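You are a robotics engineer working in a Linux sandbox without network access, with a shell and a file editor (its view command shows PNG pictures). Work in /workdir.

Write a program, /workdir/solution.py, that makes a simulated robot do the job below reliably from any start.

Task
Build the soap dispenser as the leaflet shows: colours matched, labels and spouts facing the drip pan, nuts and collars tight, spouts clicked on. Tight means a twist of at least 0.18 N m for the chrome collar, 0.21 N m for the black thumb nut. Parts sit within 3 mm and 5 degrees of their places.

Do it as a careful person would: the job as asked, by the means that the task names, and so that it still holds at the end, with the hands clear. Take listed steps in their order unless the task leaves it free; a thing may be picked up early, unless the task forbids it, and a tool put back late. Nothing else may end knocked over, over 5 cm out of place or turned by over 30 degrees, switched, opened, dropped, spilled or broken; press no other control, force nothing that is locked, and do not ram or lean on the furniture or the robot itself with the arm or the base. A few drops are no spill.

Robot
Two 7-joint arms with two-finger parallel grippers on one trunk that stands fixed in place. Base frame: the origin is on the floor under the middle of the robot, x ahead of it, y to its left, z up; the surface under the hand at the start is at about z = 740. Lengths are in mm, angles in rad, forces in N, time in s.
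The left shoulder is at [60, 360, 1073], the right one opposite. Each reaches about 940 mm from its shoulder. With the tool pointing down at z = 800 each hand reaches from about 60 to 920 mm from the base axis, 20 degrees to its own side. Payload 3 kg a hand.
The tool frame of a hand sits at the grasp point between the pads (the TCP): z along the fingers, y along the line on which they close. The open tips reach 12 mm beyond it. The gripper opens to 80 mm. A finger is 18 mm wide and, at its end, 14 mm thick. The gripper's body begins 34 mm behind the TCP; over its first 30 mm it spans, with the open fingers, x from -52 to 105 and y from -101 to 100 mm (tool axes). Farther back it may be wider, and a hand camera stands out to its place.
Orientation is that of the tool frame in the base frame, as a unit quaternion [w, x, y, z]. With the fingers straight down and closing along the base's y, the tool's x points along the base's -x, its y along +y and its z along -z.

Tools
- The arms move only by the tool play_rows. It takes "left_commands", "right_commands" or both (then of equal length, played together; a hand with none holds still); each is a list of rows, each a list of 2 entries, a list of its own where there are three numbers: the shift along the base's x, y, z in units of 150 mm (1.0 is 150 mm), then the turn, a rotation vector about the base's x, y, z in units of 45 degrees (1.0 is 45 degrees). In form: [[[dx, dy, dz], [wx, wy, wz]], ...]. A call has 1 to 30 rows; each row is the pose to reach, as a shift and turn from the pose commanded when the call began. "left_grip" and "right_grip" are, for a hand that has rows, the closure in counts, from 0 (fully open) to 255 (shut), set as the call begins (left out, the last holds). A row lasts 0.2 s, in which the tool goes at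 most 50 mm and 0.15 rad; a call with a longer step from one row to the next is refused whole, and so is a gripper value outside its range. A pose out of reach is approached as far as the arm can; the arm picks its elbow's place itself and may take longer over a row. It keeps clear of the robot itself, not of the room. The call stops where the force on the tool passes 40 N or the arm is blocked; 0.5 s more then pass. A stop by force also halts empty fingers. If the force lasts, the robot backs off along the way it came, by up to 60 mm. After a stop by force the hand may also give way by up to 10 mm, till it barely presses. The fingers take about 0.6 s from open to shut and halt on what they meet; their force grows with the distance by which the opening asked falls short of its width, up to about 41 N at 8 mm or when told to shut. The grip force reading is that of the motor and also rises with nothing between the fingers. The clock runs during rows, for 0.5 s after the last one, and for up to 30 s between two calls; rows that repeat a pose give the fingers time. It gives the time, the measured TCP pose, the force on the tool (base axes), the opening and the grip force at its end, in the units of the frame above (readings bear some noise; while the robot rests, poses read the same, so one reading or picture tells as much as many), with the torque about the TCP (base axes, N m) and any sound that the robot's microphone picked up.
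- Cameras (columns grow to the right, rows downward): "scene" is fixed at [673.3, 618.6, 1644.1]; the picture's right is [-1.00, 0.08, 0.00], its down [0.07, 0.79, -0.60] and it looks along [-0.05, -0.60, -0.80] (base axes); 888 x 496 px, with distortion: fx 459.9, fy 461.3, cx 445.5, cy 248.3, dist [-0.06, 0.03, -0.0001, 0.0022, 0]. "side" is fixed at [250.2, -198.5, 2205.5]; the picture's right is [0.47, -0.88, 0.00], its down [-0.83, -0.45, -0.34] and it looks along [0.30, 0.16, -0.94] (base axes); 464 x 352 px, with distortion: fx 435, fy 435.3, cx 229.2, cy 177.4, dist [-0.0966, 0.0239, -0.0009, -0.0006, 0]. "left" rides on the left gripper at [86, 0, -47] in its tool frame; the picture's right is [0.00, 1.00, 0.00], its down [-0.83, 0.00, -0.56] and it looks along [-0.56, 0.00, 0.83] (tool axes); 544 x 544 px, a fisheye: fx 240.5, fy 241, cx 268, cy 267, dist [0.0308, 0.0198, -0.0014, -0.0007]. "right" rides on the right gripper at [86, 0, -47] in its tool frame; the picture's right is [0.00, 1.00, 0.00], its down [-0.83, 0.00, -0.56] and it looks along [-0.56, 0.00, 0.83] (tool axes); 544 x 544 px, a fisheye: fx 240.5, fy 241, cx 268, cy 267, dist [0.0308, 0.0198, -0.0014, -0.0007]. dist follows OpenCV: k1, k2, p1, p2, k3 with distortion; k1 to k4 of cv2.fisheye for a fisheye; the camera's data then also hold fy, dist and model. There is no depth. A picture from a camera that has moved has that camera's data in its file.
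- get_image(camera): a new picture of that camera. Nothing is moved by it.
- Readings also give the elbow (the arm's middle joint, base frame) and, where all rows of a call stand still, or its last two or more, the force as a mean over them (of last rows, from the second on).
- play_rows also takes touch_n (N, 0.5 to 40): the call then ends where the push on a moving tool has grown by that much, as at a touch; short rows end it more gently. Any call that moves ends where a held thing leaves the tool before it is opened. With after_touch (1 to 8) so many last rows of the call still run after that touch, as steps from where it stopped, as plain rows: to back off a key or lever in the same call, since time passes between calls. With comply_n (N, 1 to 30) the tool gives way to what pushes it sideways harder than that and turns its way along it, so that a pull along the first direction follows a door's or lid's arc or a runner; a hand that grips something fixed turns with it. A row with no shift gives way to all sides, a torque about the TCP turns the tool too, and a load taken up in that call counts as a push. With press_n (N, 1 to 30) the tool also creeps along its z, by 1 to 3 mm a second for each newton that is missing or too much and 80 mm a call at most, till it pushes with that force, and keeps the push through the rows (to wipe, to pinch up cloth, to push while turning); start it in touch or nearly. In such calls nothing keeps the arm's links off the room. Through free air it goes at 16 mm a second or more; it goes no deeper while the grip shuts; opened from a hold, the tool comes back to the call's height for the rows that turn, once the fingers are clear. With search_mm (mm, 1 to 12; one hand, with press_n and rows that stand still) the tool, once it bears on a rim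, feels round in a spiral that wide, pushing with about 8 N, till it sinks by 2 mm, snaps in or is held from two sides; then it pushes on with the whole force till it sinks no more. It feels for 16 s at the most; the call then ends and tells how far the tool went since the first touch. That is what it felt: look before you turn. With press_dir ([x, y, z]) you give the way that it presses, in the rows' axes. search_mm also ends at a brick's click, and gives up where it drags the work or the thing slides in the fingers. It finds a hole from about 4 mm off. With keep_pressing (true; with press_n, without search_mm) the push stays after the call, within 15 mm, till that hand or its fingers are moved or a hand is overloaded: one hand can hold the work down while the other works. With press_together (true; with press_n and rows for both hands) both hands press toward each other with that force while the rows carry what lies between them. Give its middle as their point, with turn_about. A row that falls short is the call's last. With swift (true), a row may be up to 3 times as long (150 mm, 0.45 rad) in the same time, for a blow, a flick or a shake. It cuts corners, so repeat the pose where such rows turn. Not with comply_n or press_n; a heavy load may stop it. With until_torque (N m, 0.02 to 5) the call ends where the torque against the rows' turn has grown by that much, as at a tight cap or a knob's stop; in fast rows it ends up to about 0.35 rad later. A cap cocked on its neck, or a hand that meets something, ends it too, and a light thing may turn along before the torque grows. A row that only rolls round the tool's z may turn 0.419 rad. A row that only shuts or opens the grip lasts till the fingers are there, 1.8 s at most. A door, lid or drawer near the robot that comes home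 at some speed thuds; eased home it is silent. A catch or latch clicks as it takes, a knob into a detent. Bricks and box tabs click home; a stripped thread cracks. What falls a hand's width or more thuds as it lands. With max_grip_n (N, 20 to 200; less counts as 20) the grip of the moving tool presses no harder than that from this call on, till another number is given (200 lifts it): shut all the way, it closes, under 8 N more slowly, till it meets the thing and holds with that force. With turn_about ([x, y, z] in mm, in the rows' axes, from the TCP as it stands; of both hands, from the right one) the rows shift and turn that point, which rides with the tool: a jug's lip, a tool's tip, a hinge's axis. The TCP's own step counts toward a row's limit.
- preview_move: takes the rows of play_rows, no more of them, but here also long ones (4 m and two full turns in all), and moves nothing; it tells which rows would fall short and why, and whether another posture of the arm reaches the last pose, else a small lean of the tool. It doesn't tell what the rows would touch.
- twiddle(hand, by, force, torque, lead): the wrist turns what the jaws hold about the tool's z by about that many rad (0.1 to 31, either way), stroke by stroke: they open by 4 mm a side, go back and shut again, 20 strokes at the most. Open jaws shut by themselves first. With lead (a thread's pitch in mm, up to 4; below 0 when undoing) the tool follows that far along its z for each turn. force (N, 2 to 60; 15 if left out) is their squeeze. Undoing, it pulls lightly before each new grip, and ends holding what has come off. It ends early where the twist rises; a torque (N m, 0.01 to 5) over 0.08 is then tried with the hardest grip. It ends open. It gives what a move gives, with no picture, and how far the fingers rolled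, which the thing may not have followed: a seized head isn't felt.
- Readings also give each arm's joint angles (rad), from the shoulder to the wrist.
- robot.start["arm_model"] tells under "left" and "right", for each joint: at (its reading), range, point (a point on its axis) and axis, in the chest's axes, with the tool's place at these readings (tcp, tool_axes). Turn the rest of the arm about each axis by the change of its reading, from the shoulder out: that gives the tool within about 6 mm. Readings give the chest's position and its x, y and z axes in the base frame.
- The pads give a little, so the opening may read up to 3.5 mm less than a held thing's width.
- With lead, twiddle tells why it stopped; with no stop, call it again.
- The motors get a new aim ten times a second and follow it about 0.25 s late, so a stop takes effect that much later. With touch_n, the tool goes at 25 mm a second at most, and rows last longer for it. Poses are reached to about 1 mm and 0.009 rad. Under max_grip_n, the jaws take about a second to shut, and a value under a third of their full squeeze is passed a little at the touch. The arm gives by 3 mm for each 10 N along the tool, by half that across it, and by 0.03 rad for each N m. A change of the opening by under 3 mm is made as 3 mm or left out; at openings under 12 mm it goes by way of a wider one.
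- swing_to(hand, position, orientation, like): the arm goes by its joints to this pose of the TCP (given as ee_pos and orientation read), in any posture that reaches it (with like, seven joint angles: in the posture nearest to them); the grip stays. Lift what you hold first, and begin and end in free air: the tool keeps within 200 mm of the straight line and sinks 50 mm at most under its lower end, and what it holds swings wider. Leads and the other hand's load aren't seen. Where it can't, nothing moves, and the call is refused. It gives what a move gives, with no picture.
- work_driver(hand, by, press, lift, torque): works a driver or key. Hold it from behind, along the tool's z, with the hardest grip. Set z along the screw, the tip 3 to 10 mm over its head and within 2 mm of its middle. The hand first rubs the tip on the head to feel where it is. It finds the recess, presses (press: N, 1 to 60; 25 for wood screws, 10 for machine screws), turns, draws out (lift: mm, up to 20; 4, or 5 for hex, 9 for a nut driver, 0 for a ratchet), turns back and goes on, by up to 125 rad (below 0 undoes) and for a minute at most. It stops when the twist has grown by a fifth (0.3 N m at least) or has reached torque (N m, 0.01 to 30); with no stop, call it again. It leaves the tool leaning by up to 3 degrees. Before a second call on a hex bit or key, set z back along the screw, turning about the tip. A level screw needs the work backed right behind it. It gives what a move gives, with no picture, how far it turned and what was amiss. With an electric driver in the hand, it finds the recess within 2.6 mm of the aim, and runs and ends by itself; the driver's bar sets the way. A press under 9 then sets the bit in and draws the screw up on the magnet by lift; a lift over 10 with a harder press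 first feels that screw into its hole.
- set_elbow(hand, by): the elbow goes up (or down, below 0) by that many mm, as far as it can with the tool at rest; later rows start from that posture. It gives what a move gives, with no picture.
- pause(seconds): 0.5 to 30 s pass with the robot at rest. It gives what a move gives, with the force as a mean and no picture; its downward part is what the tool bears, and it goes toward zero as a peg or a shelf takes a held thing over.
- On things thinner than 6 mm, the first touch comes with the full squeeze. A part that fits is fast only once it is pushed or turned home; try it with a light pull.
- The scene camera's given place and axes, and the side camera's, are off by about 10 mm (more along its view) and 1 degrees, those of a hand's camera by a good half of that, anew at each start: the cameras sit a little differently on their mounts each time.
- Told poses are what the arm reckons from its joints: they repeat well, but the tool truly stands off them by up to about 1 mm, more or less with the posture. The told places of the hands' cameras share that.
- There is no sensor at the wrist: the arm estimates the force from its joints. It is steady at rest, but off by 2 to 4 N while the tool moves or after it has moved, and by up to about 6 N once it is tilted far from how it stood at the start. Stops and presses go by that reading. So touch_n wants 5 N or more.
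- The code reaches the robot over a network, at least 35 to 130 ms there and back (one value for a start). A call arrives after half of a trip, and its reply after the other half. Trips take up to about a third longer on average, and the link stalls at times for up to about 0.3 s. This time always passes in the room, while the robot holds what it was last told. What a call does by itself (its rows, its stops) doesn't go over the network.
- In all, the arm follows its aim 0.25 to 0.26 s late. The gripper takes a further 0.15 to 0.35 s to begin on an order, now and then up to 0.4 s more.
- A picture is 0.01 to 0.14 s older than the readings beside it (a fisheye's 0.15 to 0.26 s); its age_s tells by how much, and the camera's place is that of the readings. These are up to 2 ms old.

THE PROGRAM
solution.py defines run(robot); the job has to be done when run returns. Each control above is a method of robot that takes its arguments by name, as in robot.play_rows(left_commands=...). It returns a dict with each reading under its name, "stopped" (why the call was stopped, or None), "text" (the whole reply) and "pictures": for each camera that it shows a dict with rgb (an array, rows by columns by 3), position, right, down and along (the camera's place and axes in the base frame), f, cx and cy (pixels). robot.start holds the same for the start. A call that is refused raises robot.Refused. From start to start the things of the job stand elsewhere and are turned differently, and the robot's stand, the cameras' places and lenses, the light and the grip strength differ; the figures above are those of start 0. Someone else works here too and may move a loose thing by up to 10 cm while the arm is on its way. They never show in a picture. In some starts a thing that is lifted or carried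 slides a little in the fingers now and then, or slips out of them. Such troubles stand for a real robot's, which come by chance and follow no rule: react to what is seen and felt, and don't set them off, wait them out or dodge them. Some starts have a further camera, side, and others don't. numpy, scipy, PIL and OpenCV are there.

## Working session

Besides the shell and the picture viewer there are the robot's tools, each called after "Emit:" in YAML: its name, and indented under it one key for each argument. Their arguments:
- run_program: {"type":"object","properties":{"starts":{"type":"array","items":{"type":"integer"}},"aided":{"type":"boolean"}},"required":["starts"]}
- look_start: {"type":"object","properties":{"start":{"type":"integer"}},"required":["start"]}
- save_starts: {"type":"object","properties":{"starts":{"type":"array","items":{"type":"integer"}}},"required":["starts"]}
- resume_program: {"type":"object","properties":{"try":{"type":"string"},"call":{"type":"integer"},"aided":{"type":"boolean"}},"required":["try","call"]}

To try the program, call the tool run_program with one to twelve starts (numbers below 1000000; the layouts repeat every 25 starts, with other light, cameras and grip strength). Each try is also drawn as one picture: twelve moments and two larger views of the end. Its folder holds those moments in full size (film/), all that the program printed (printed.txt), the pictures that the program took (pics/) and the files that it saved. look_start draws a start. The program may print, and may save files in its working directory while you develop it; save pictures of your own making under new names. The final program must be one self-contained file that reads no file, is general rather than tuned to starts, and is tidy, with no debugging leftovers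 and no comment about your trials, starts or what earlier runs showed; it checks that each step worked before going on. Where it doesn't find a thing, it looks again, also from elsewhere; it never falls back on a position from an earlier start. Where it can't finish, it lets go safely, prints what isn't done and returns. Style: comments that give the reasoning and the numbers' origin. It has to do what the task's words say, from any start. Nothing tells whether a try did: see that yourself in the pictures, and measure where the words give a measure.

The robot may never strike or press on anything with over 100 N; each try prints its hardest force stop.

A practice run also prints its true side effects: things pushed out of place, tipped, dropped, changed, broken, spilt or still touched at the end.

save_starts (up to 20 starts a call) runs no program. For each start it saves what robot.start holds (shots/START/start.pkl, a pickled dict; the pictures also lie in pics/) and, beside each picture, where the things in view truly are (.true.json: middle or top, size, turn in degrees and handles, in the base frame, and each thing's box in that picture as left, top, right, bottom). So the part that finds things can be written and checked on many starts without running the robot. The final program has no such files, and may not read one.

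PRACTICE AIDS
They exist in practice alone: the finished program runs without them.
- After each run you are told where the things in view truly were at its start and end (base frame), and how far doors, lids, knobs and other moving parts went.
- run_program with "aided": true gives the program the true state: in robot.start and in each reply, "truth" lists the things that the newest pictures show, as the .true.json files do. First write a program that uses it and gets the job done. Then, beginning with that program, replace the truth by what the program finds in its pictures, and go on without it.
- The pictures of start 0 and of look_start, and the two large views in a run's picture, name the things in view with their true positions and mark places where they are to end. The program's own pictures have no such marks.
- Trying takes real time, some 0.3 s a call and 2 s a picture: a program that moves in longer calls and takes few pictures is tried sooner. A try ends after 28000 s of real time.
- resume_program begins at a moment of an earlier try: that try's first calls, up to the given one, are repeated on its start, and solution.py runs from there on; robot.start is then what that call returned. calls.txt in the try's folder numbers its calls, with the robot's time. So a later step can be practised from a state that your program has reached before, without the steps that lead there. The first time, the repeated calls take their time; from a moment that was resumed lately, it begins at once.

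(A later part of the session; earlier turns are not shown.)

View /workdir/v/a.png

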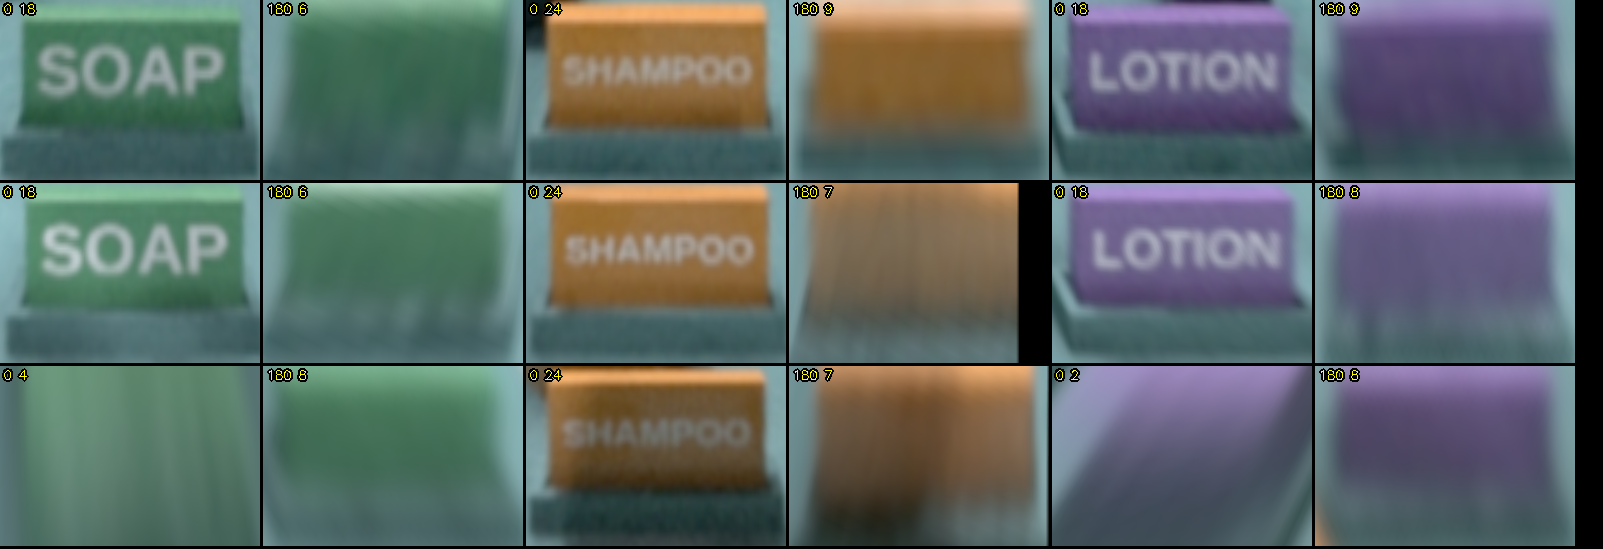

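```bash
cd /workdir && cat src/32_search.py dev/p1.py; wc -l dev/fake.py
```

```text
class Relief:
    """The height of the topmost solid over each square millimetre of the table."""

    LOW, SIZE = np.array([380, -900]), np.array([800, 1700])

    def __init__(self, solids, under=None):
        self.z = np.zeros(self.SIZE, np.float32) if under is None else under.copy()
        for k, (frame, half) in enumerate(zip(solids.frames, solids.halves)):
            span = np.abs(frame[:2, :3]) @ half + 1
            x, y = (np.arange(*np.clip([int(c - s - low), int(c + s - low) + 2], 0, size))
                    for c, s, low, size in zip(frame[:2, 3], span, self.LOW, self.SIZE))
            if len(x) and len(y):
                cells = self.z[x[0]:x[-1] + 1, y[0]:y[-1] + 1]
                tops = np.stack(np.meshgrid(x + self.LOW[0], y + self.LOW[1], [2000.0], indexing="ij"), -1).reshape(-1, 3)
                enter, leave = solids.only([k]).cut(tops, tops - 2000 * Z, 0)
                np.maximum(cells, np.where(enter < leave, 2000 * (1 - enter), 0).reshape(cells.shape), out=cells)
        self.widened = {0: self.z}

    def at(self, points, margin=0):
        """The greatest height within the margin of each point."""
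        if margin not in self.widened:
            self.widened[margin] = cv2.dilate(self.z, cv2.getStructuringElement(cv2.MORPH_ELLIPSE, (2 * margin + 1,) * 2))
        x, y = (np.clip(points[..., k] - self.LOW[k] + 0.5, 0, self.SIZE[k] - 1).astype(np.int32) for k in (0, 1))
        return self.widened[margin][x, y]


class Layers:
    """The views laid onto surfaces at given heights over the ground, to find things by their top view.

    An edge that truly lies at such a height falls on the same cells in all views, and others don't.
    A cell holds the edge's strength and its doubled direction as a complex number.
    """

    STEP = 2.0

    def __init__(self, views, low, high, ground):
        self.views, self.low, self.levels = views, np.array(low, float), {}
        self.cells = np.stack(np.meshgrid(*(np.arange(a, b, self.STEP) for a, b in zip(low, high)), [0.0], indexing="ij"), -1)[:, :, 0]
        self.cells[..., 2] = ground(self.cells)
        z = self.cells[..., 2].astype(np.float32)
        self.even = cv2.morphologyEx(z, cv2.MORPH_GRADIENT, np.ones((3, 3))) < 3

    def level(self, height, tone):
        if height not in self.levels:
            size = self.cells.shape[:2]
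            edges, tones, total = np.zeros(size, np.complex64), np.zeros((len(TONES), *size), np.float32), np.zeros(size, np.float32)
            for view in self.views:
                first, last = (np.clip((view.eye[:2] + d - self.low) / self.STEP, 0, size).astype(int) for d in ((-480, -380), (480, 380)))
                if (last - first).min() < 8:
                    continue
                window = np.s_[first[0]:last[0], first[1]:last[1]]
                points = self.cells[window] + height * Z
                few = points[2::4, 2::4]
                distance = np.linalg.norm(view.eye - few, axis=-1)
                weight = view.sees(few.reshape(-1, 3), 4).reshape(distance.shape) * (200 * np.maximum(view.eye[2] - few[..., 2], 0) / distance ** 2) ** 2
                weight = cv2.resize(weight.astype(np.float32), points.shape[1::-1])
                uv = view.project(points).astype(np.float32)
                image = sample(view.image, uv)
                gx, gy = cv2.Sobel(image, -1, 0, 1, scale=0.25), cv2.Sobel(image, -1, 1, 0, scale=0.25)
                xx, yy, xy = (cv2.transform(a * b, np.ones((1, 3))) for a, b in ((gx, gx), (gy, gy), (gx, gy)))
                edges[window] += weight * (xx - yy + 2j * xy) / (xx + yy + (8 * view.grain) ** 2)
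                for k, name in enumerate(TONES):
                    tones[k][window] += weight * sample(view.tones[name], uv)
                total[window] += weight
            total += 0.1
            self.levels[height] = edges * self.even / total, (tones / total).astype(np.uint8)
        edges, tones = self.levels[height]
        if tone:
            edges = edges * cv2.dilate(tones[TONES.index(tone)], np.ones((5, 5))) / np.float32(255)
        return [cv2.GaussianBlur(np.ascontiguousarray(c), (0, 0), 0.6) for c in (edges.real, edges.imag)]

    def find(self, shape, rest, yaws, tone, count, allowed=True):
        """The best places for a shape that rests so, as (score, pose), best first."""
        eye = np.array([3.0, 2.0, 1e4])
        points, tangent, *_ = shape.contour(rest, eye)
        keep = (np.abs(tangent[:, 2]) < 0.5) & ~shape.solids.at(rest).hide(points, eye)
        every = max(1, keep.sum() // 50)
        points, tangent = points[keep][::every], tangent[keep][::every]
        middle = (points.min(0) + points.max(0)) / 2 * [1, 1, 0]
        # Heights are put in steps of 4 mm, and only the five commonest are used.
        heights = 4 * np.round(points[:, 2] / 4)
        values, counts = np.unique(heights, return_counts=True)
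        values = values[np.argsort(-counts)[:5]]
        heights = values[np.abs(heights[:, None] - values).argmin(1)]
        pad = int(np.linalg.norm((points - middle)[:, :2], axis=1).max() / self.STEP) + 2
        maps = {h: [np.pad(c, pad) for c in self.level(h, tone)] for h in values}
        n, m = self.even.shape
        best, best_yaw = np.zeros((n, m), np.float32), np.zeros((n, m), np.float32)
        for yaw in yaws:
            score = np.zeros((n, m), np.float32)
            cells = np.round(place(turn(Z, yaw), points - middle)[:, :2] / self.STEP).astype(int) + pad
            for (i, j), angle, h in zip(cells, 2 * (np.arctan2(tangent[:, 1], tangent[:, 0]) + np.radians(yaw)), heights):
                for layer, factor in zip(maps[h], (-np.cos(angle), -np.sin(angle))):
                    cv2.scaleAdd(layer[i:i + n, j:j + m], factor / len(cells), score, score)
            best_yaw[score > best] = yaw
            np.maximum(best, score, out=best)
        peaks = np.argwhere((best == cv2.dilate(best, np.ones((9, 9)))) & (best > 0.04) & allowed)
        peaks = peaks[np.argsort(-best[tuple(peaks.T)])[:count]]
        floor = ndimage.median_filter(self.cells[..., 2], 3)
        return [(float(best[i, j]), shift(*self.cells[i, j, :2], floor[i, j]) @ turn(Z, best_yaw[i, j]) @ shift(-middle) @ rest)
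                for i, j in peaks]


def triangulate(views):
    """Points of print and other texture that two of the views both show."""
    sift, points = cv2.SIFT_create(contrastThreshold=0.02), [np.zeros((0, 3))]
    found = [(view, *sift.detectAndCompute(np.clip(view.image.mean(-1), 0, 255).astype(np.uint8), None)) for view in views]
    for (a, spots_a, marks_a), (b, spots_b, marks_b) in itertools.combinations(found, 2):
        pairs = [m for m, second in cv2.BFMatcher().knnMatch(marks_a, marks_b, 2) if m.distance < 0.8 * second.distance]
        ray_a = a.rays(np.reshape([spots_a[m.queryIdx].pt for m in pairs], (-1, 2))) @ a.T[:3, :3].T
        ray_b = b.rays(np.reshape([spots_b[m.trainIdx].pt for m in pairs], (-1, 2))) @ b.T[:3, :3].T
        normal, between_eyes = np.cross(ray_a, ray_b), b.eye - a.eye
        sine = np.linalg.norm(normal, axis=1) + 1e-9
        depth = (np.cross(between_eyes, ray_b) * normal).sum(1) / sine ** 2
        # Sight lines have to meet, at a fair angle, and beyond the fingers.
        good = (np.abs(normal @ between_eyes) < 1.5 * sine) & (sine > 0.14) & (depth > 130)
        points.append(a.eye + (ray_a * depth[:, None])[good])
    return np.concatenate(points)
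exec(open('/workdir/dev/env.py').read())
start=pickle.load(open('shots/0/start.pkl','rb'))
def setup(i):
    c=pickle.load(open('/workdir/dev/cal.pkl','rb'))[i]; w=World(); w.mat.T=c['mat']
    for p,T in zip(w.parts,pickle.load(open(f'dev/w{i}.pkl','rb'))): p.T=T
    arms=[Arm(None,start,h,start['arm_model'][h]) for h in('left','right')]
    return w,Planner(w,arms)
def desc(T): return '%.0f'%angle_between(T[:3,2],-Z)
def why(w,P,p,goal):
    g=G[p.kind]; rel=w.relief(p); o=''
    for nm,T,want in(('take',p.T,np.ones(len(g.T),bool)),('put',goal,g.fine)):
        c,_=P.ways(g,(T@g.spins)[:,None],85,rel,want,nm=='put')
        if np.isfinite(c).any(): o+=' %s ok'%nm; continue
        tools=((T@g.spins)[:,None]@g.T[want]).reshape(-1,4,4); wd=np.tile(g.width[want],len(g.spins)); op=np.tile(g.opening[want],len(g.spins)); best=None
        for arm in P.arms:
            k=np.flatnonzero(arm.reaches(tools)&(tools[:,2,2]<-.45))
            if not len(k): continue
            pts=P.hand_points(arm,tools[k],wd[k],op[k]); d=np.concatenate([pts[:,:P.fingers,2]-rel.at(pts[:,:P.fingers],2)-.1,pts[:,P.fingers:,2]-rel.at(pts[:,P.fingers:],4)-3],1); j=d.min(1).argmax(); q=pts[j,d[j].argmin()]
            near=min(w.known(p),key=lambda x:x.solids.distance(q[None])[0]); dn=near.solids.distance(q[None])[0]
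            r=(d[j].min(),arm.name[0],desc(tools[k[j]]),'fing' if d[j].argmin()<P.fingers else 'body' if d[j].argmin()<len(P.points) else 'wrist',near.name if dn<12 else 'bench',q.round())
            if best is None or r[0]>best[0]: best=r
        o+=' %s at %s t%.0f %s'%(nm,p.middle.round(),angle_between(p.T[:3,2],Z),'unreachable' if best is None else '%.1f %s %s %s %s %s'%best)
    return o+'\n'
def sim(i,verbose=False):
    w,P=setup(i); B=w.base; P.grasps=G; rng=np.random.default_rng(i); t0=time.time(); out=[]; n=0
    for f in w.flasks: f.T=f.T@turn(Z,90*rng.integers(4))
    def do(p,goal,mat=False):
        nonlocal n
        s=''
        for k in range(5):
            t=time.time(); m=P.plan(p,goal,mat); t=time.time()-t
            if m is None: s+='NONE'+why(w,P,p,goal); break
            s+='%s%s>%s%s%s '%(m.arm.name[0],desc(m.start@m.grasp),desc(m.to@m.grasp),'' if m.final else '@%d,%d'%(m.to[0,3],m.to[1,3]-B.T[1,3]),'(%.0fs)'%t if t>3 else ''); n+=1
            p.T=m.to
            if not m.final:
                rest=p.kind.nearest_rest(m.to); R=m.to@inverse(rest); p.T=about(p.middle,swing(R[:3,2],Z))@p.T; p.T=raised(p.T,748-place(p.T,p.kind.skin)[:,2].min())
            if m.final or mat: break
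        if 'NONE' in s and not mat: p.T=goal
        if verbose or 'NONE' in s or k>1 or (m.cost>9 and not mat) or 's)' in s: out.append((p.tone or '')[:1]+p.kind.name[:3]+':'+s)
    do(w.pan,B.T@shift(-70,0,0)); do(w.grid,w.pan.T@shift(0,0,4))
    for p in w.tiles: do(p,B.T@shift(-35,p.y,0))
    do(w.bar,B.T@shift(0,0,90.5),True)
    for p in w.flasks: do(p,B.T@shift(0,p.y,0))
    do(w.bar,B.T@shift(0,0,90.5))
    for p,y in zip(w.nuts,(130,-130)): do(p,B.T@shift(0,y,102.4)); p.T=B.T@shift(0,y,95.5)
    for p,f in zip(w.pumps,w.flasks): do(p,f.T@shift(0,0,111))
    for p,f in zip(w.collars,w.flasks): do(p,f.T@shift(0,0,104.5)); p.T=f.T@shift(0,0,99)
    for p,f in zip(w.spouts,w.flasks): do(p,f.T@shift(0,0,131))
    if out: print(i,'y0 %.0f'%B.T[1,3],n,'moves %.0fs'%(time.time()-t0),'| '.join(out),flush=True)
t0=time.time(); G={}
for k in GRIPS: G[KINDS[k]]=Grasps(KINDS[k])
if __name__=='__main__':
    print({k.name:len(g.T) for k,g in G.items()},time.time()-t0)
    for a in sys.argv[1:]: sim(int(a.strip('v')),'v' in a)
52 dev/fake.py
```

```bash
cd /workdir && wc src/*.py && cat src/10_geometry.py src/20_parts.py
```

```text
   247   1382  10593 src/10_geometry.py
   221   1241   8678 src/20_parts.py
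   234   1646  12798 src/30_vision.py
   120    881   7438 src/32_search.py
   299   2184  17567 src/34_world.py
   162   1105   8218 src/40_arm.py
   247   2237  16302 src/50_plan.py
   213   1503  11850 src/55_scout.py
   351   2024  17472 src/60_job.py
  2094  14203 110916 total
import copy
import itertools
import types

import cv2
import numpy as np
from scipy import ndimage
from scipy.optimize import linprog
from scipy.spatial.transform import Rotation
from scipy.stats import siegelslopes

# --------------------------------------------------------------------------------------------
# Geometry. Lengths are in mm, angles in degrees unless said otherwise; a pose is a 4 x 4 matrix.
# --------------------------------------------------------------------------------------------

X, Y, Z = np.eye(3)


def unit(v):
    v = np.asarray(v, float)
    return v / (np.linalg.norm(v, axis=-1, keepdims=True) + 1e-12)


def pose(position=(0, 0, 0), axes=np.eye(3)):
    T = np.eye(4)
    T[:3, :3], T[:3, 3] = axes, position
    return T


def shift(*by):
    return pose(by if len(by) == 3 else by[0])


def turn(axis, degrees):
    return pose(axes=Rotation.from_rotvec(unit(axis) * np.radians(degrees)).as_matrix())


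def inverse(T):
    return pose(-T[:3, :3].T @ T[:3, 3], T[:3, :3].T)


def place(T, points):
    return np.asarray(points, float) @ T[:3, :3].T + T[:3, 3]


def about(point, T):
    """The motion T, with its turn taken about a point instead of the origin."""
    return shift(point) @ T @ shift(-np.asarray(point, float))


def screw(step):
    """The pose for a shift (mm) and a rotation vector (rad), given as six numbers."""
    return pose(step[:3], Rotation.from_rotvec(step[3:6]).as_matrix())


def rotation_vector(T):
    return Rotation.from_matrix(T[:3, :3]).as_rotvec()


def unscrew(T):
    return np.r_[T[:3, 3], rotation_vector(T)]


def angle_between(a, b):
    return np.degrees(np.arccos(np.clip(unit(a) @ unit(b), -1, 1)))


def swing(a, b):
    """The shortest turn that takes direction a to direction b."""
    axis = np.cross(a, b)
    if np.linalg.norm(axis) < 1e-9:
        axis = np.cross(a, X if abs(unit(a)[0]) < 0.9 else Y)
    return turn(axis, angle_between(a, b))


def apart(A, B):
    """How far two poses differ: (mm, degrees)."""
    return np.linalg.norm(A[:3, 3] - B[:3, 3]), np.degrees(np.linalg.norm(rotation_vector(inverse(A) @ B)))


def heading(v):
    return np.degrees(np.arctan2(v[1], v[0]))


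def wrap(degrees):
    return (degrees + 180) % 360 - 180


class Solids:
    """Boxes and cylinders (round about their z). They hide things and stand in the hand's way."""

    def __init__(self, frames=(), halves=(), rounds=(), fillets=()):
        self.frames = np.array(frames, float).reshape(-1, 4, 4)
        self.halves = np.array(halves, float).reshape(-1, 3)
        self.rounds = np.array(rounds, bool)
        self.fillets = np.array(fillets, float)

    def __add__(self, other):
        return Solids(*(np.concatenate([getattr(self, k), getattr(other, k)])
                        for k in ("frames", "halves", "rounds", "fillets")))

    def at(self, T):
        return Solids(T @ self.frames, self.halves, self.rounds, self.fillets)

    def only(self, keep):
        return Solids(self.frames[keep], self.halves[keep], self.rounds[keep], self.fillets[keep])

    def local(self, points):
        return (points[None] - self.frames[:, None, :3, 3]) @ self.frames[:, :3, :3]

    def distance(self, points):
        """For each point, the distance to the nearest solid; below 0 inside one."""
        if not len(self.frames) or not len(points):
            return np.full(len(points), 1e3)
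        p = np.abs(self.local(points))
        q = p - self.halves[:, None]
        r = self.rounds
        q[r, :, 0] = np.hypot(p[r, :, 0], p[r, :, 1]) - self.halves[r, :1]
        q[r, :, 1] = -1e3
        outside = np.sqrt((np.maximum(q, 0) ** 2).sum(-1))
        return (outside + np.minimum(q.max(-1), 0)).min(0)

    def cut(self, points, ends, grow):
        """Where the ways from the points to the ends enter and leave each solid, from 0 to 1."""
        half = np.maximum(self.halves + np.reshape(grow, (-1, 1)), 0.05)[:, None]
        a = self.local(points)
        d = self.local(ends) - a
        d[np.abs(d) < 1e-9] = 1e-9
        t0, t1 = (-half - a) / d, (half - a) / d
        enter, leave = np.minimum(t0, t1).max(-1), np.maximum(t0, t1).min(-1)
        r = self.rounds
        if r.any():
            aa, dd = a[r, :, :2], d[r, :, :2]
            qa, qb = (dd * dd).sum(-1), (aa * dd).sum(-1)
            disc = qb * qb - qa * ((aa * aa).sum(-1) - half[r, :, 0] ** 2)
            root = np.sqrt(np.maximum(disc, 0))
            enter[r] = np.where(disc > 0, np.maximum(enter[r], (-qb - root) / qa), np.inf)
            leave[r] = np.minimum(leave[r], (-qb + root) / qa)
        return enter, leave

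    def hide(self, points, eye, grow=0.0):
        """Which of the points cannot be seen from the eye."""
        if not len(self.frames) or not len(points):
            return np.zeros(len(points), bool)
        # Only solids near the bundle of sight lines need the exact test.
        middle = points.mean(0)
        to_eye = eye - middle
        centres = self.frames[:, :3, 3] - middle
        along = np.clip(centres @ to_eye / (to_eye @ to_eye), 0, 1)
        off = np.linalg.norm(centres - along[:, None] * to_eye, axis=1)
        spread = np.linalg.norm(points - middle, axis=1).max()
        near = self.only(off < spread + np.linalg.norm(self.halves, axis=1) + abs(grow))
        # A solid shrinks by a little more than its fillet takes off a corner (0.3 r), so that it
        # does not hide its own edges.
        enter, leave = near.cut(points, eye[None], grow - 0.2 - 0.32 * near.fillets)
        return ((enter < leave) & (leave > 0) & (enter < 1)).any(0)

    def skin(self, spacing):
        """Points spread over the solids' surfaces."""
        out = []
        for frame, half, is_round in zip(self.frames, self.halves, self.rounds):
            axes = [np.linspace(-h, h, int(np.ceil(2 * h / spacing)) + 1) for h in half]
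            if is_round:
                rings = [(half[0], z) for z in axes[2]]
                rings += [(r, z) for r in np.arange(0, half[0] - 1, spacing) for z in (-half[2], half[2])]
                for r, z in rings:
                    a = np.linspace(0, 2 * np.pi, int(2 * np.pi * r / spacing) + 4, endpoint=False)
                    out.append(place(frame, np.stack([r * np.cos(a), r * np.sin(a), z + 0 * a], 1)))
            else:
                p = np.stack(np.meshgrid(*axes), -1).reshape(-1, 3)
                out.append(place(frame, p[(np.abs(p) > half - 1e-6).any(1)]))
        return np.concatenate(out) if out else np.zeros((0, 3))


class Shape:
    """A part's model: points along the edges that pictures show, and the solids it is made of.

    Each edge point has a tangent, the normals of the two faces that meet there, and a radius by
    which the edge is rounded. The side of a cylinder is its axis with that radius and no faces.
    """

    def __init__(self, spacing=2.5):
        self.spacing = spacing
        self.edges = np.zeros((0, 14))
        self.solids = Solids()

    def add(self, points, tangent, face1, face2, radius=0.0, crease=True):
        n = len(points)
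        columns = [np.broadcast_to(c, (n, 3)) for c in (points, tangent, face1, face2)]
        self.edges = np.vstack([self.edges, np.column_stack(columns + [np.full(n, radius), np.full(n, crease)])])

    def line(self, a, b, face1, face2, radius=0.0, crease=True):
        a, b = np.array(a, float), np.array(b, float)
        n = max(1, int(np.linalg.norm(b - a) / self.spacing + 0.537))
        self.add(a + np.outer((np.arange(n) + 0.5) / n, b - a), unit(b - a), face1, face2, radius, crease)

    def ring(self, radius, z, up, outward=1, fillet=0.0, centre=(0, 0), crease=True):
        """The rim of a cylinder's end (facing up or down), or of a hole in it (outward = -1)."""
        n = max(10, int(2 * np.pi * radius / self.spacing + 0.537))
        a = (np.arange(n) + 0.5) * 2 * np.pi / n
        out = np.stack([np.cos(a), np.sin(a), 0 * a], 1)
        self.add(out * (radius - outward * fillet) + [*centre, z - up * fillet], np.cross(Z, out),
                 outward * out, up * Z, fillet, crease)

    def block(self, low, high, fillet=0.0, frame=np.eye(4), is_round=False):
        low, high = np.array(low, float), np.array(high, float)
        self.solids += Solids([frame @ shift((low + high) / 2)], [(high - low) / 2], [is_round], [fillet])

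    def box(self, low, high, fillet=0.0, frame=np.eye(4), crease=True, foot=True, solid=True):
        if solid:
            self.block(low, high, fillet, frame)
        inner = np.array([np.add(low, fillet), np.subtract(high, fillet)], float)
        for k, i, j in itertools.product(range(3), range(2), range(2)):
            u, v = (k + 1) % 3, (k + 2) % 3
            ends = inner.copy()
            ends[:, u], ends[:, v] = inner[i, u], inner[j, v]
            if foot or ends[1, 2] > inner[0, 2]:
                self.line(*place(frame, ends), (2 * i - 1) * frame[:3, u], (2 * j - 1) * frame[:3, v], fillet, crease)

    def cylinder(self, radius, z0, z1, fillet=0.0, centre=(0, 0), ends=(-1, 1), sides=True):
        cx, cy = centre
        self.block((cx - radius, cy - radius, z0), (cx + radius, cy + radius, z1), fillet, is_round=True)
        for up in ends:
            self.ring(radius, z1 if up > 0 else z0, up, 1, fillet, centre)
        if sides:
            bottom, top = (cx, cy, z0 + fillet), (cx, cy, z1 - fillet)
            self.line(bottom, top, 0 * Z, 0 * Z, radius)
            self.line(top, bottom, 0 * Z, 0 * Z, radius)

    def contour(self, T, eye):
        """The edges that face the eye: points, tangents, outward normals, and which are outline."""
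        e = self.edges
        points, tangent, face1, face2, radius = e[:, :3], e[:, 3:6], e[:, 6:9], e[:, 9:12], e[:, 12:13]
        sight = place(inverse(T), eye) - points
        across = sight - tangent * (sight * tangent).sum(1, keepdims=True)
        side = unit(np.cross(tangent, sight))
        both = face1 + face2
        side[(side * both).sum(1) < 0] *= -1
        front1, front2 = (face1 * sight).sum(1) > 0, (face2 * sight).sum(1) > 0
        outline = (front1 != front2) | ~both.any(1)
        # A rounded edge shows where the sight line grazes it.
        sine = np.minimum(radius / np.linalg.norm(across, axis=1, keepdims=True), 0.9)
        grazed = side * np.sqrt(1 - sine ** 2) + unit(across) * sine
        points = points + radius * np.where(outline[:, None], grazed, unit(both))
        keep = outline | (front1 & front2 & (e[:, 13] > 0))
        R = T[:3, :3]
        return place(T, points[keep]), tangent[keep] @ R.T, side[keep] @ R.T, outline[keep], np.flatnonzero(keep)


# --------------------------------------------------------------------------------------------
# The kit. Sizes were measured in close-up pictures. A part's frame has z up and x away from the
# drip pan, as it sits in the dispenser.
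# --------------------------------------------------------------------------------------------

TABLE, MAT = 740.0, 8.0                    # the table's height (from the task), the mat's thickness
PITCH, POSTS = 72.0, 130.0                 # from the middle pocket to the next, and to a post
POCKETS = {"green": PITCH, "orange": 0.0, "purple": -PITCH}      # as on the leaflet
LABEL = np.array([(-24.5, y, z) for y in np.linspace(-10, 10, 7) for z in np.linspace(38, 71, 9)])      # on a flask

# By how much a threaded part sinks till it is tight, the thread's pitch, the TCP's height over the
# tight part (the pads then cover it from first to last), its width, and the twist asked for (N m).
THREADS = {"nut": types.SimpleNamespace(sink=6.9, pitch=1.25, height=16, width=27, twist=0.21),
           "collar": types.SimpleNamespace(sink=5.5, pitch=2.75, height=18, width=34, twist=0.18)}


def hand_solids(gap):
    """The gripper in its tool frame: fingers (the first four solids), body, camera and wrist."""
    s = Shape()
    for side in (np.eye(4), turn(Z, 180)):
        s.block((-9, gap / 2, -7), (9, gap / 2 + 14.5, 12.25), frame=side)
        s.block((-10.5, gap / 2 + 1, -36), (10.5, gap / 2 + 26, -7), frame=side)
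    s.block((-22, -102, -110), (22, 102, -34))
    s.block((-52, -17, -78), (-22, 17, -42))
    s.block((-45, -45, -210), (45, 45, -105), is_round=True)
    s.block((22, -17, -80), (105, 17, -47))
    return s.solids


def pads_shape():
    """The outline of the two black pads at full opening, as the hand's camera sees it."""
    s = Shape(1)
    for side in (1, -1):
        corners = np.array([(8.8, 43, 9.5), (8.8, 49.6, 9.5), (8.8, 49.6, -4.95),
                            (-10.35, 49.6, -4.95), (-10.35, 43, -4.95)]) * (1, side, 1)
        for a, b in zip(corners, corners[1:]):
            s.line(a + unit(b - a), b - unit(b - a), X - Z, Z - X)
    return s


def mat_shape():
    s = Shape(12)
    s.box((-160, -390, -MAT), (160, 390, 0), foot=False)
    return s


def bench_shape():
    """In the mat's frame: the table, the mat, and what is fixed on and beside it."""
    s = Shape()
    s.block((-194, -594, -60), (420, 594, -MAT))
    s.block((-160, -390, -MAT), (160, 390, 0))
    s.block((90, -368, 90), (130, -202, 94))                     # the pump rack
    for y in (-368, -206):
        s.block((90, y, 0), (130, y + 4, 90))
    for y in (205, 275, 345):                                    # tile holders
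        s.block((-125, y - 25, 0), (-115, y + 25, 9))
    for y in (-100, 100):                                        # the bar's rests
        s.block((105, y - 5, 0), (141, y + 5, 12))
    for y in (-215, -280, -345):                                 # pegs
        s.block((22, y - 3, 0), (28, y + 3, 9), is_round=True)
    s.block((72, 426, -MAT), (360, 610, 70))                     # the tub of cloths
    s.block((95, 440, 70), (330, 595, 85))
    return s


def leaflet_shape():
    """An A3 sheet on a stand that slopes by 60 degrees, with 10 mm to spare at each side."""
    s = Shape(12)
    s.box((0, -220, -5), (305, 220, 1), frame=turn(Y, -60))
    s.block((-5, -220, 0), (5, 220, 8))
    return s


def base_shape():
    s = Shape(5)
    s.box((-100.4, -146.2, -12), (31.1, 146.2, 0), 1, crease=False)
    for y in POCKETS.values():
        for k in range(4):
            wall = shift(0, y, 0) @ turn(Z, 90 * k)
            s.block((25, -27.6, 0), (27.6, 27.6, 20.5), frame=wall)      # its flared lip shows no sharp edge
        for x in (-40, -32):                                     # the walls of the tile's slot
            s.block((x, y - 25, 0), (x + 2, y + 25, 10))
    for y in (-POSTS, POSTS):
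        s.spacing = 4
        s.cylinder(8, 0, 90, centre=(0, y), ends=(1,))
        s.spacing = 2
        s.cylinder(4, 90, 107, 0.5, centre=(0, y), ends=(1,))
    return s


def bar_shape():
    s = Shape(5)
    s.box((-21, -145, 0), (21, 145, 5), 0.3, solid=False)
    s.spacing = 3
    for y in POCKETS.values():
        s.ring(13, 5, 1, -1, centre=(0, y))
    for y in (-POSTS, POSTS):
        s.ring(4.2, 5, 1, -1, centre=(0, y))
    for x in (-21, 13):
        s.block((x, -145, 0), (x + 8, 145, 5))
    for y0, y1 in ((-145, -85.5), (-58.5, -13.5), (13.5, 58.5), (85.5, 145)):
        s.block((-13, y0, 0), (13, y1, 5))
    return s


def pan_shape():
    s = Shape(4)
    s.box((-23.5, -95, 0), (23.5, 95, 14), 1, crease=False, solid=False)
    s.block((-23.5, -95, 0), (23.5, 95, 4), 1)
    for k, (u, v) in enumerate([(23.5, 95), (95, 23.5)] * 2):
        s.block((u - 3, -v, 0), (u, v, 14), 1, turn(Z, 90 * k))
    return s


def grid_shape():
    s = Shape(6)
    for x in np.linspace(-18, 18, 5):
        s.box((x - 1.5, -87, 0), (x + 1.5, 87, 8), foot=abs(x) > 17)
    s.spacing = 2
    for y in (-91, -2, 87):
        s.box((-19.5, y, 0), (19.5, y + 4, 8), foot=y != -2)
    s.box((-2, -12, 8), (2, 12, 20), foot=False)
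    return s


def tile_shape():
    s = Shape(2)
    s.box((-2, -22, 0), (2, 22, 28), 0.5, crease=False)
    return s


def flask_shape():
    s = Shape(3)
    s.box((-24, -24, 0), (24, 24, 90), 5, crease=False)
    s.spacing = 2
    s.cylinder(12, 90, 111, 0.7, ends=(1,))
    s.ring(8.5, 111, 1, -1)
    return s


def pump_shape():
    """The origin is under the flange."""
    s = Shape(1.5)
    s.cylinder(4, 11, 31, 0.5, ends=(1,))
    s.cylinder(7, 2, 11, 0.5, ends=(1,))
    s.cylinder(12, 0, 2, 0.3)
    s.spacing = 3
    s.cylinder(7.5, -26, 0, ends=(-1,))
    s.cylinder(2.5, -90, -26, ends=())
    return s


def collar_shape():
    """Its side is a mirror and shows no edges; its top does."""
    s = Shape(2)
    s.block((-17, -17, 0), (17, 17, 17), 1, is_round=True)
    s.ring(16, 18, 1)
    s.ring(7.6, 18, 1, -1)
    return s


def nut_shape():
    """A knurled disc on a hub."""
    s = Shape(2)
    s.cylinder(8, 0, 4, ends=(-1,))
    s.cylinder(13.5, 4, 14.5, 0.5)
    s.ring(4, 14.5, 1, -1)
    s.ring(4, 0, -1, -1)
    return s


def spout_shape():
    s = Shape(2)
    s.cylinder(11.75, 0, 23, 1)
    s.ring(4.5, 0, -1, -1)
    s.box((-57.5, -3.8, -3.5), (-10, 3.8, 3.5), 0.5, shift(0, 0, 18.6) @ turn(Y, -3.5), crease=False)
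    return s


class Kind:
    """What is known of a kind of part.

    fold: in how many turns about z it is the same part (0: in any turn); looks: the same for its
    outline alone. lying: the turns that bring it to rest in other ways than upright. seen: the
    evidence that it has to reach, which is more than other things of the kit give for its shape.
    """

    def __init__(self, name, shape, fold=1, looks=None, tone=None, lying=(), seen=0.3):
        self.name, self.shape, self.fold, self.tone, self.seen = name, shape, fold, tone, seen
        self.looks = fold if looks is None else looks
        self.skin = shape.solids.skin(3 if np.ptp(shape.edges[:, :3]) < 350 else 40)
        self.middle = (self.skin.min(0) + self.skin.max(0)) / 2
        self.radius = np.linalg.norm(self.skin - self.middle, axis=1).max()
        self.rests = [self.resting(R) for R in (np.eye(4), *lying)]
        self.stands = name not in ("tile", "pump")               # these need a holder to stay upright

    def resting(self, R):
        """The pose that is turned so and has its lowest point at height 0."""
        return shift(0, 0, -place(R, self.skin)[:, 2].min()) @ R

    def nearest_rest(self, T):
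        """The way of resting that is nearest to a pose, be it turned about its z to a like outline."""
        spins = np.arange(self.looks) * 360 / self.looks if self.looks else [heading(T[2]) - 90]
        return max((rest @ turn(Z, -spin) for rest in self.rests for spin in spins), key=lambda rest: rest[2, :3] @ T[2, :3])


KINDS = {kind.name: kind for kind in (
    Kind("leaflet", leaflet_shape()),
    Kind("base", base_shape()),
    Kind("pan", pan_shape(), 2, seen=0.55),
    Kind("grid", grid_shape(), 2, seen=0.37),
    Kind("tile", tile_shape(), 1, 2, lying=[turn(Y, 90)]),
    Kind("flask", flask_shape(), 1, 4, lying=[turn(X, 90)]),
    Kind("bar", bar_shape(), 2),
    Kind("nut", nut_shape(), 0, tone="black", lying=[turn(X, 90), turn(X, 180)]),
    Kind("pump", pump_shape(), 0, lying=[turn(X, 84)]),
    Kind("collar", collar_shape(), 0, seen=0.5),
    # On its side a spout rests on its cylinder and the tip of its arm; upside down, on its top.
    Kind("spout", spout_shape(), lying=[turn(Y, -8) @ turn(X, 90), turn(Y, -8) @ turn(X, -90), turn(X, 180)]))}
```

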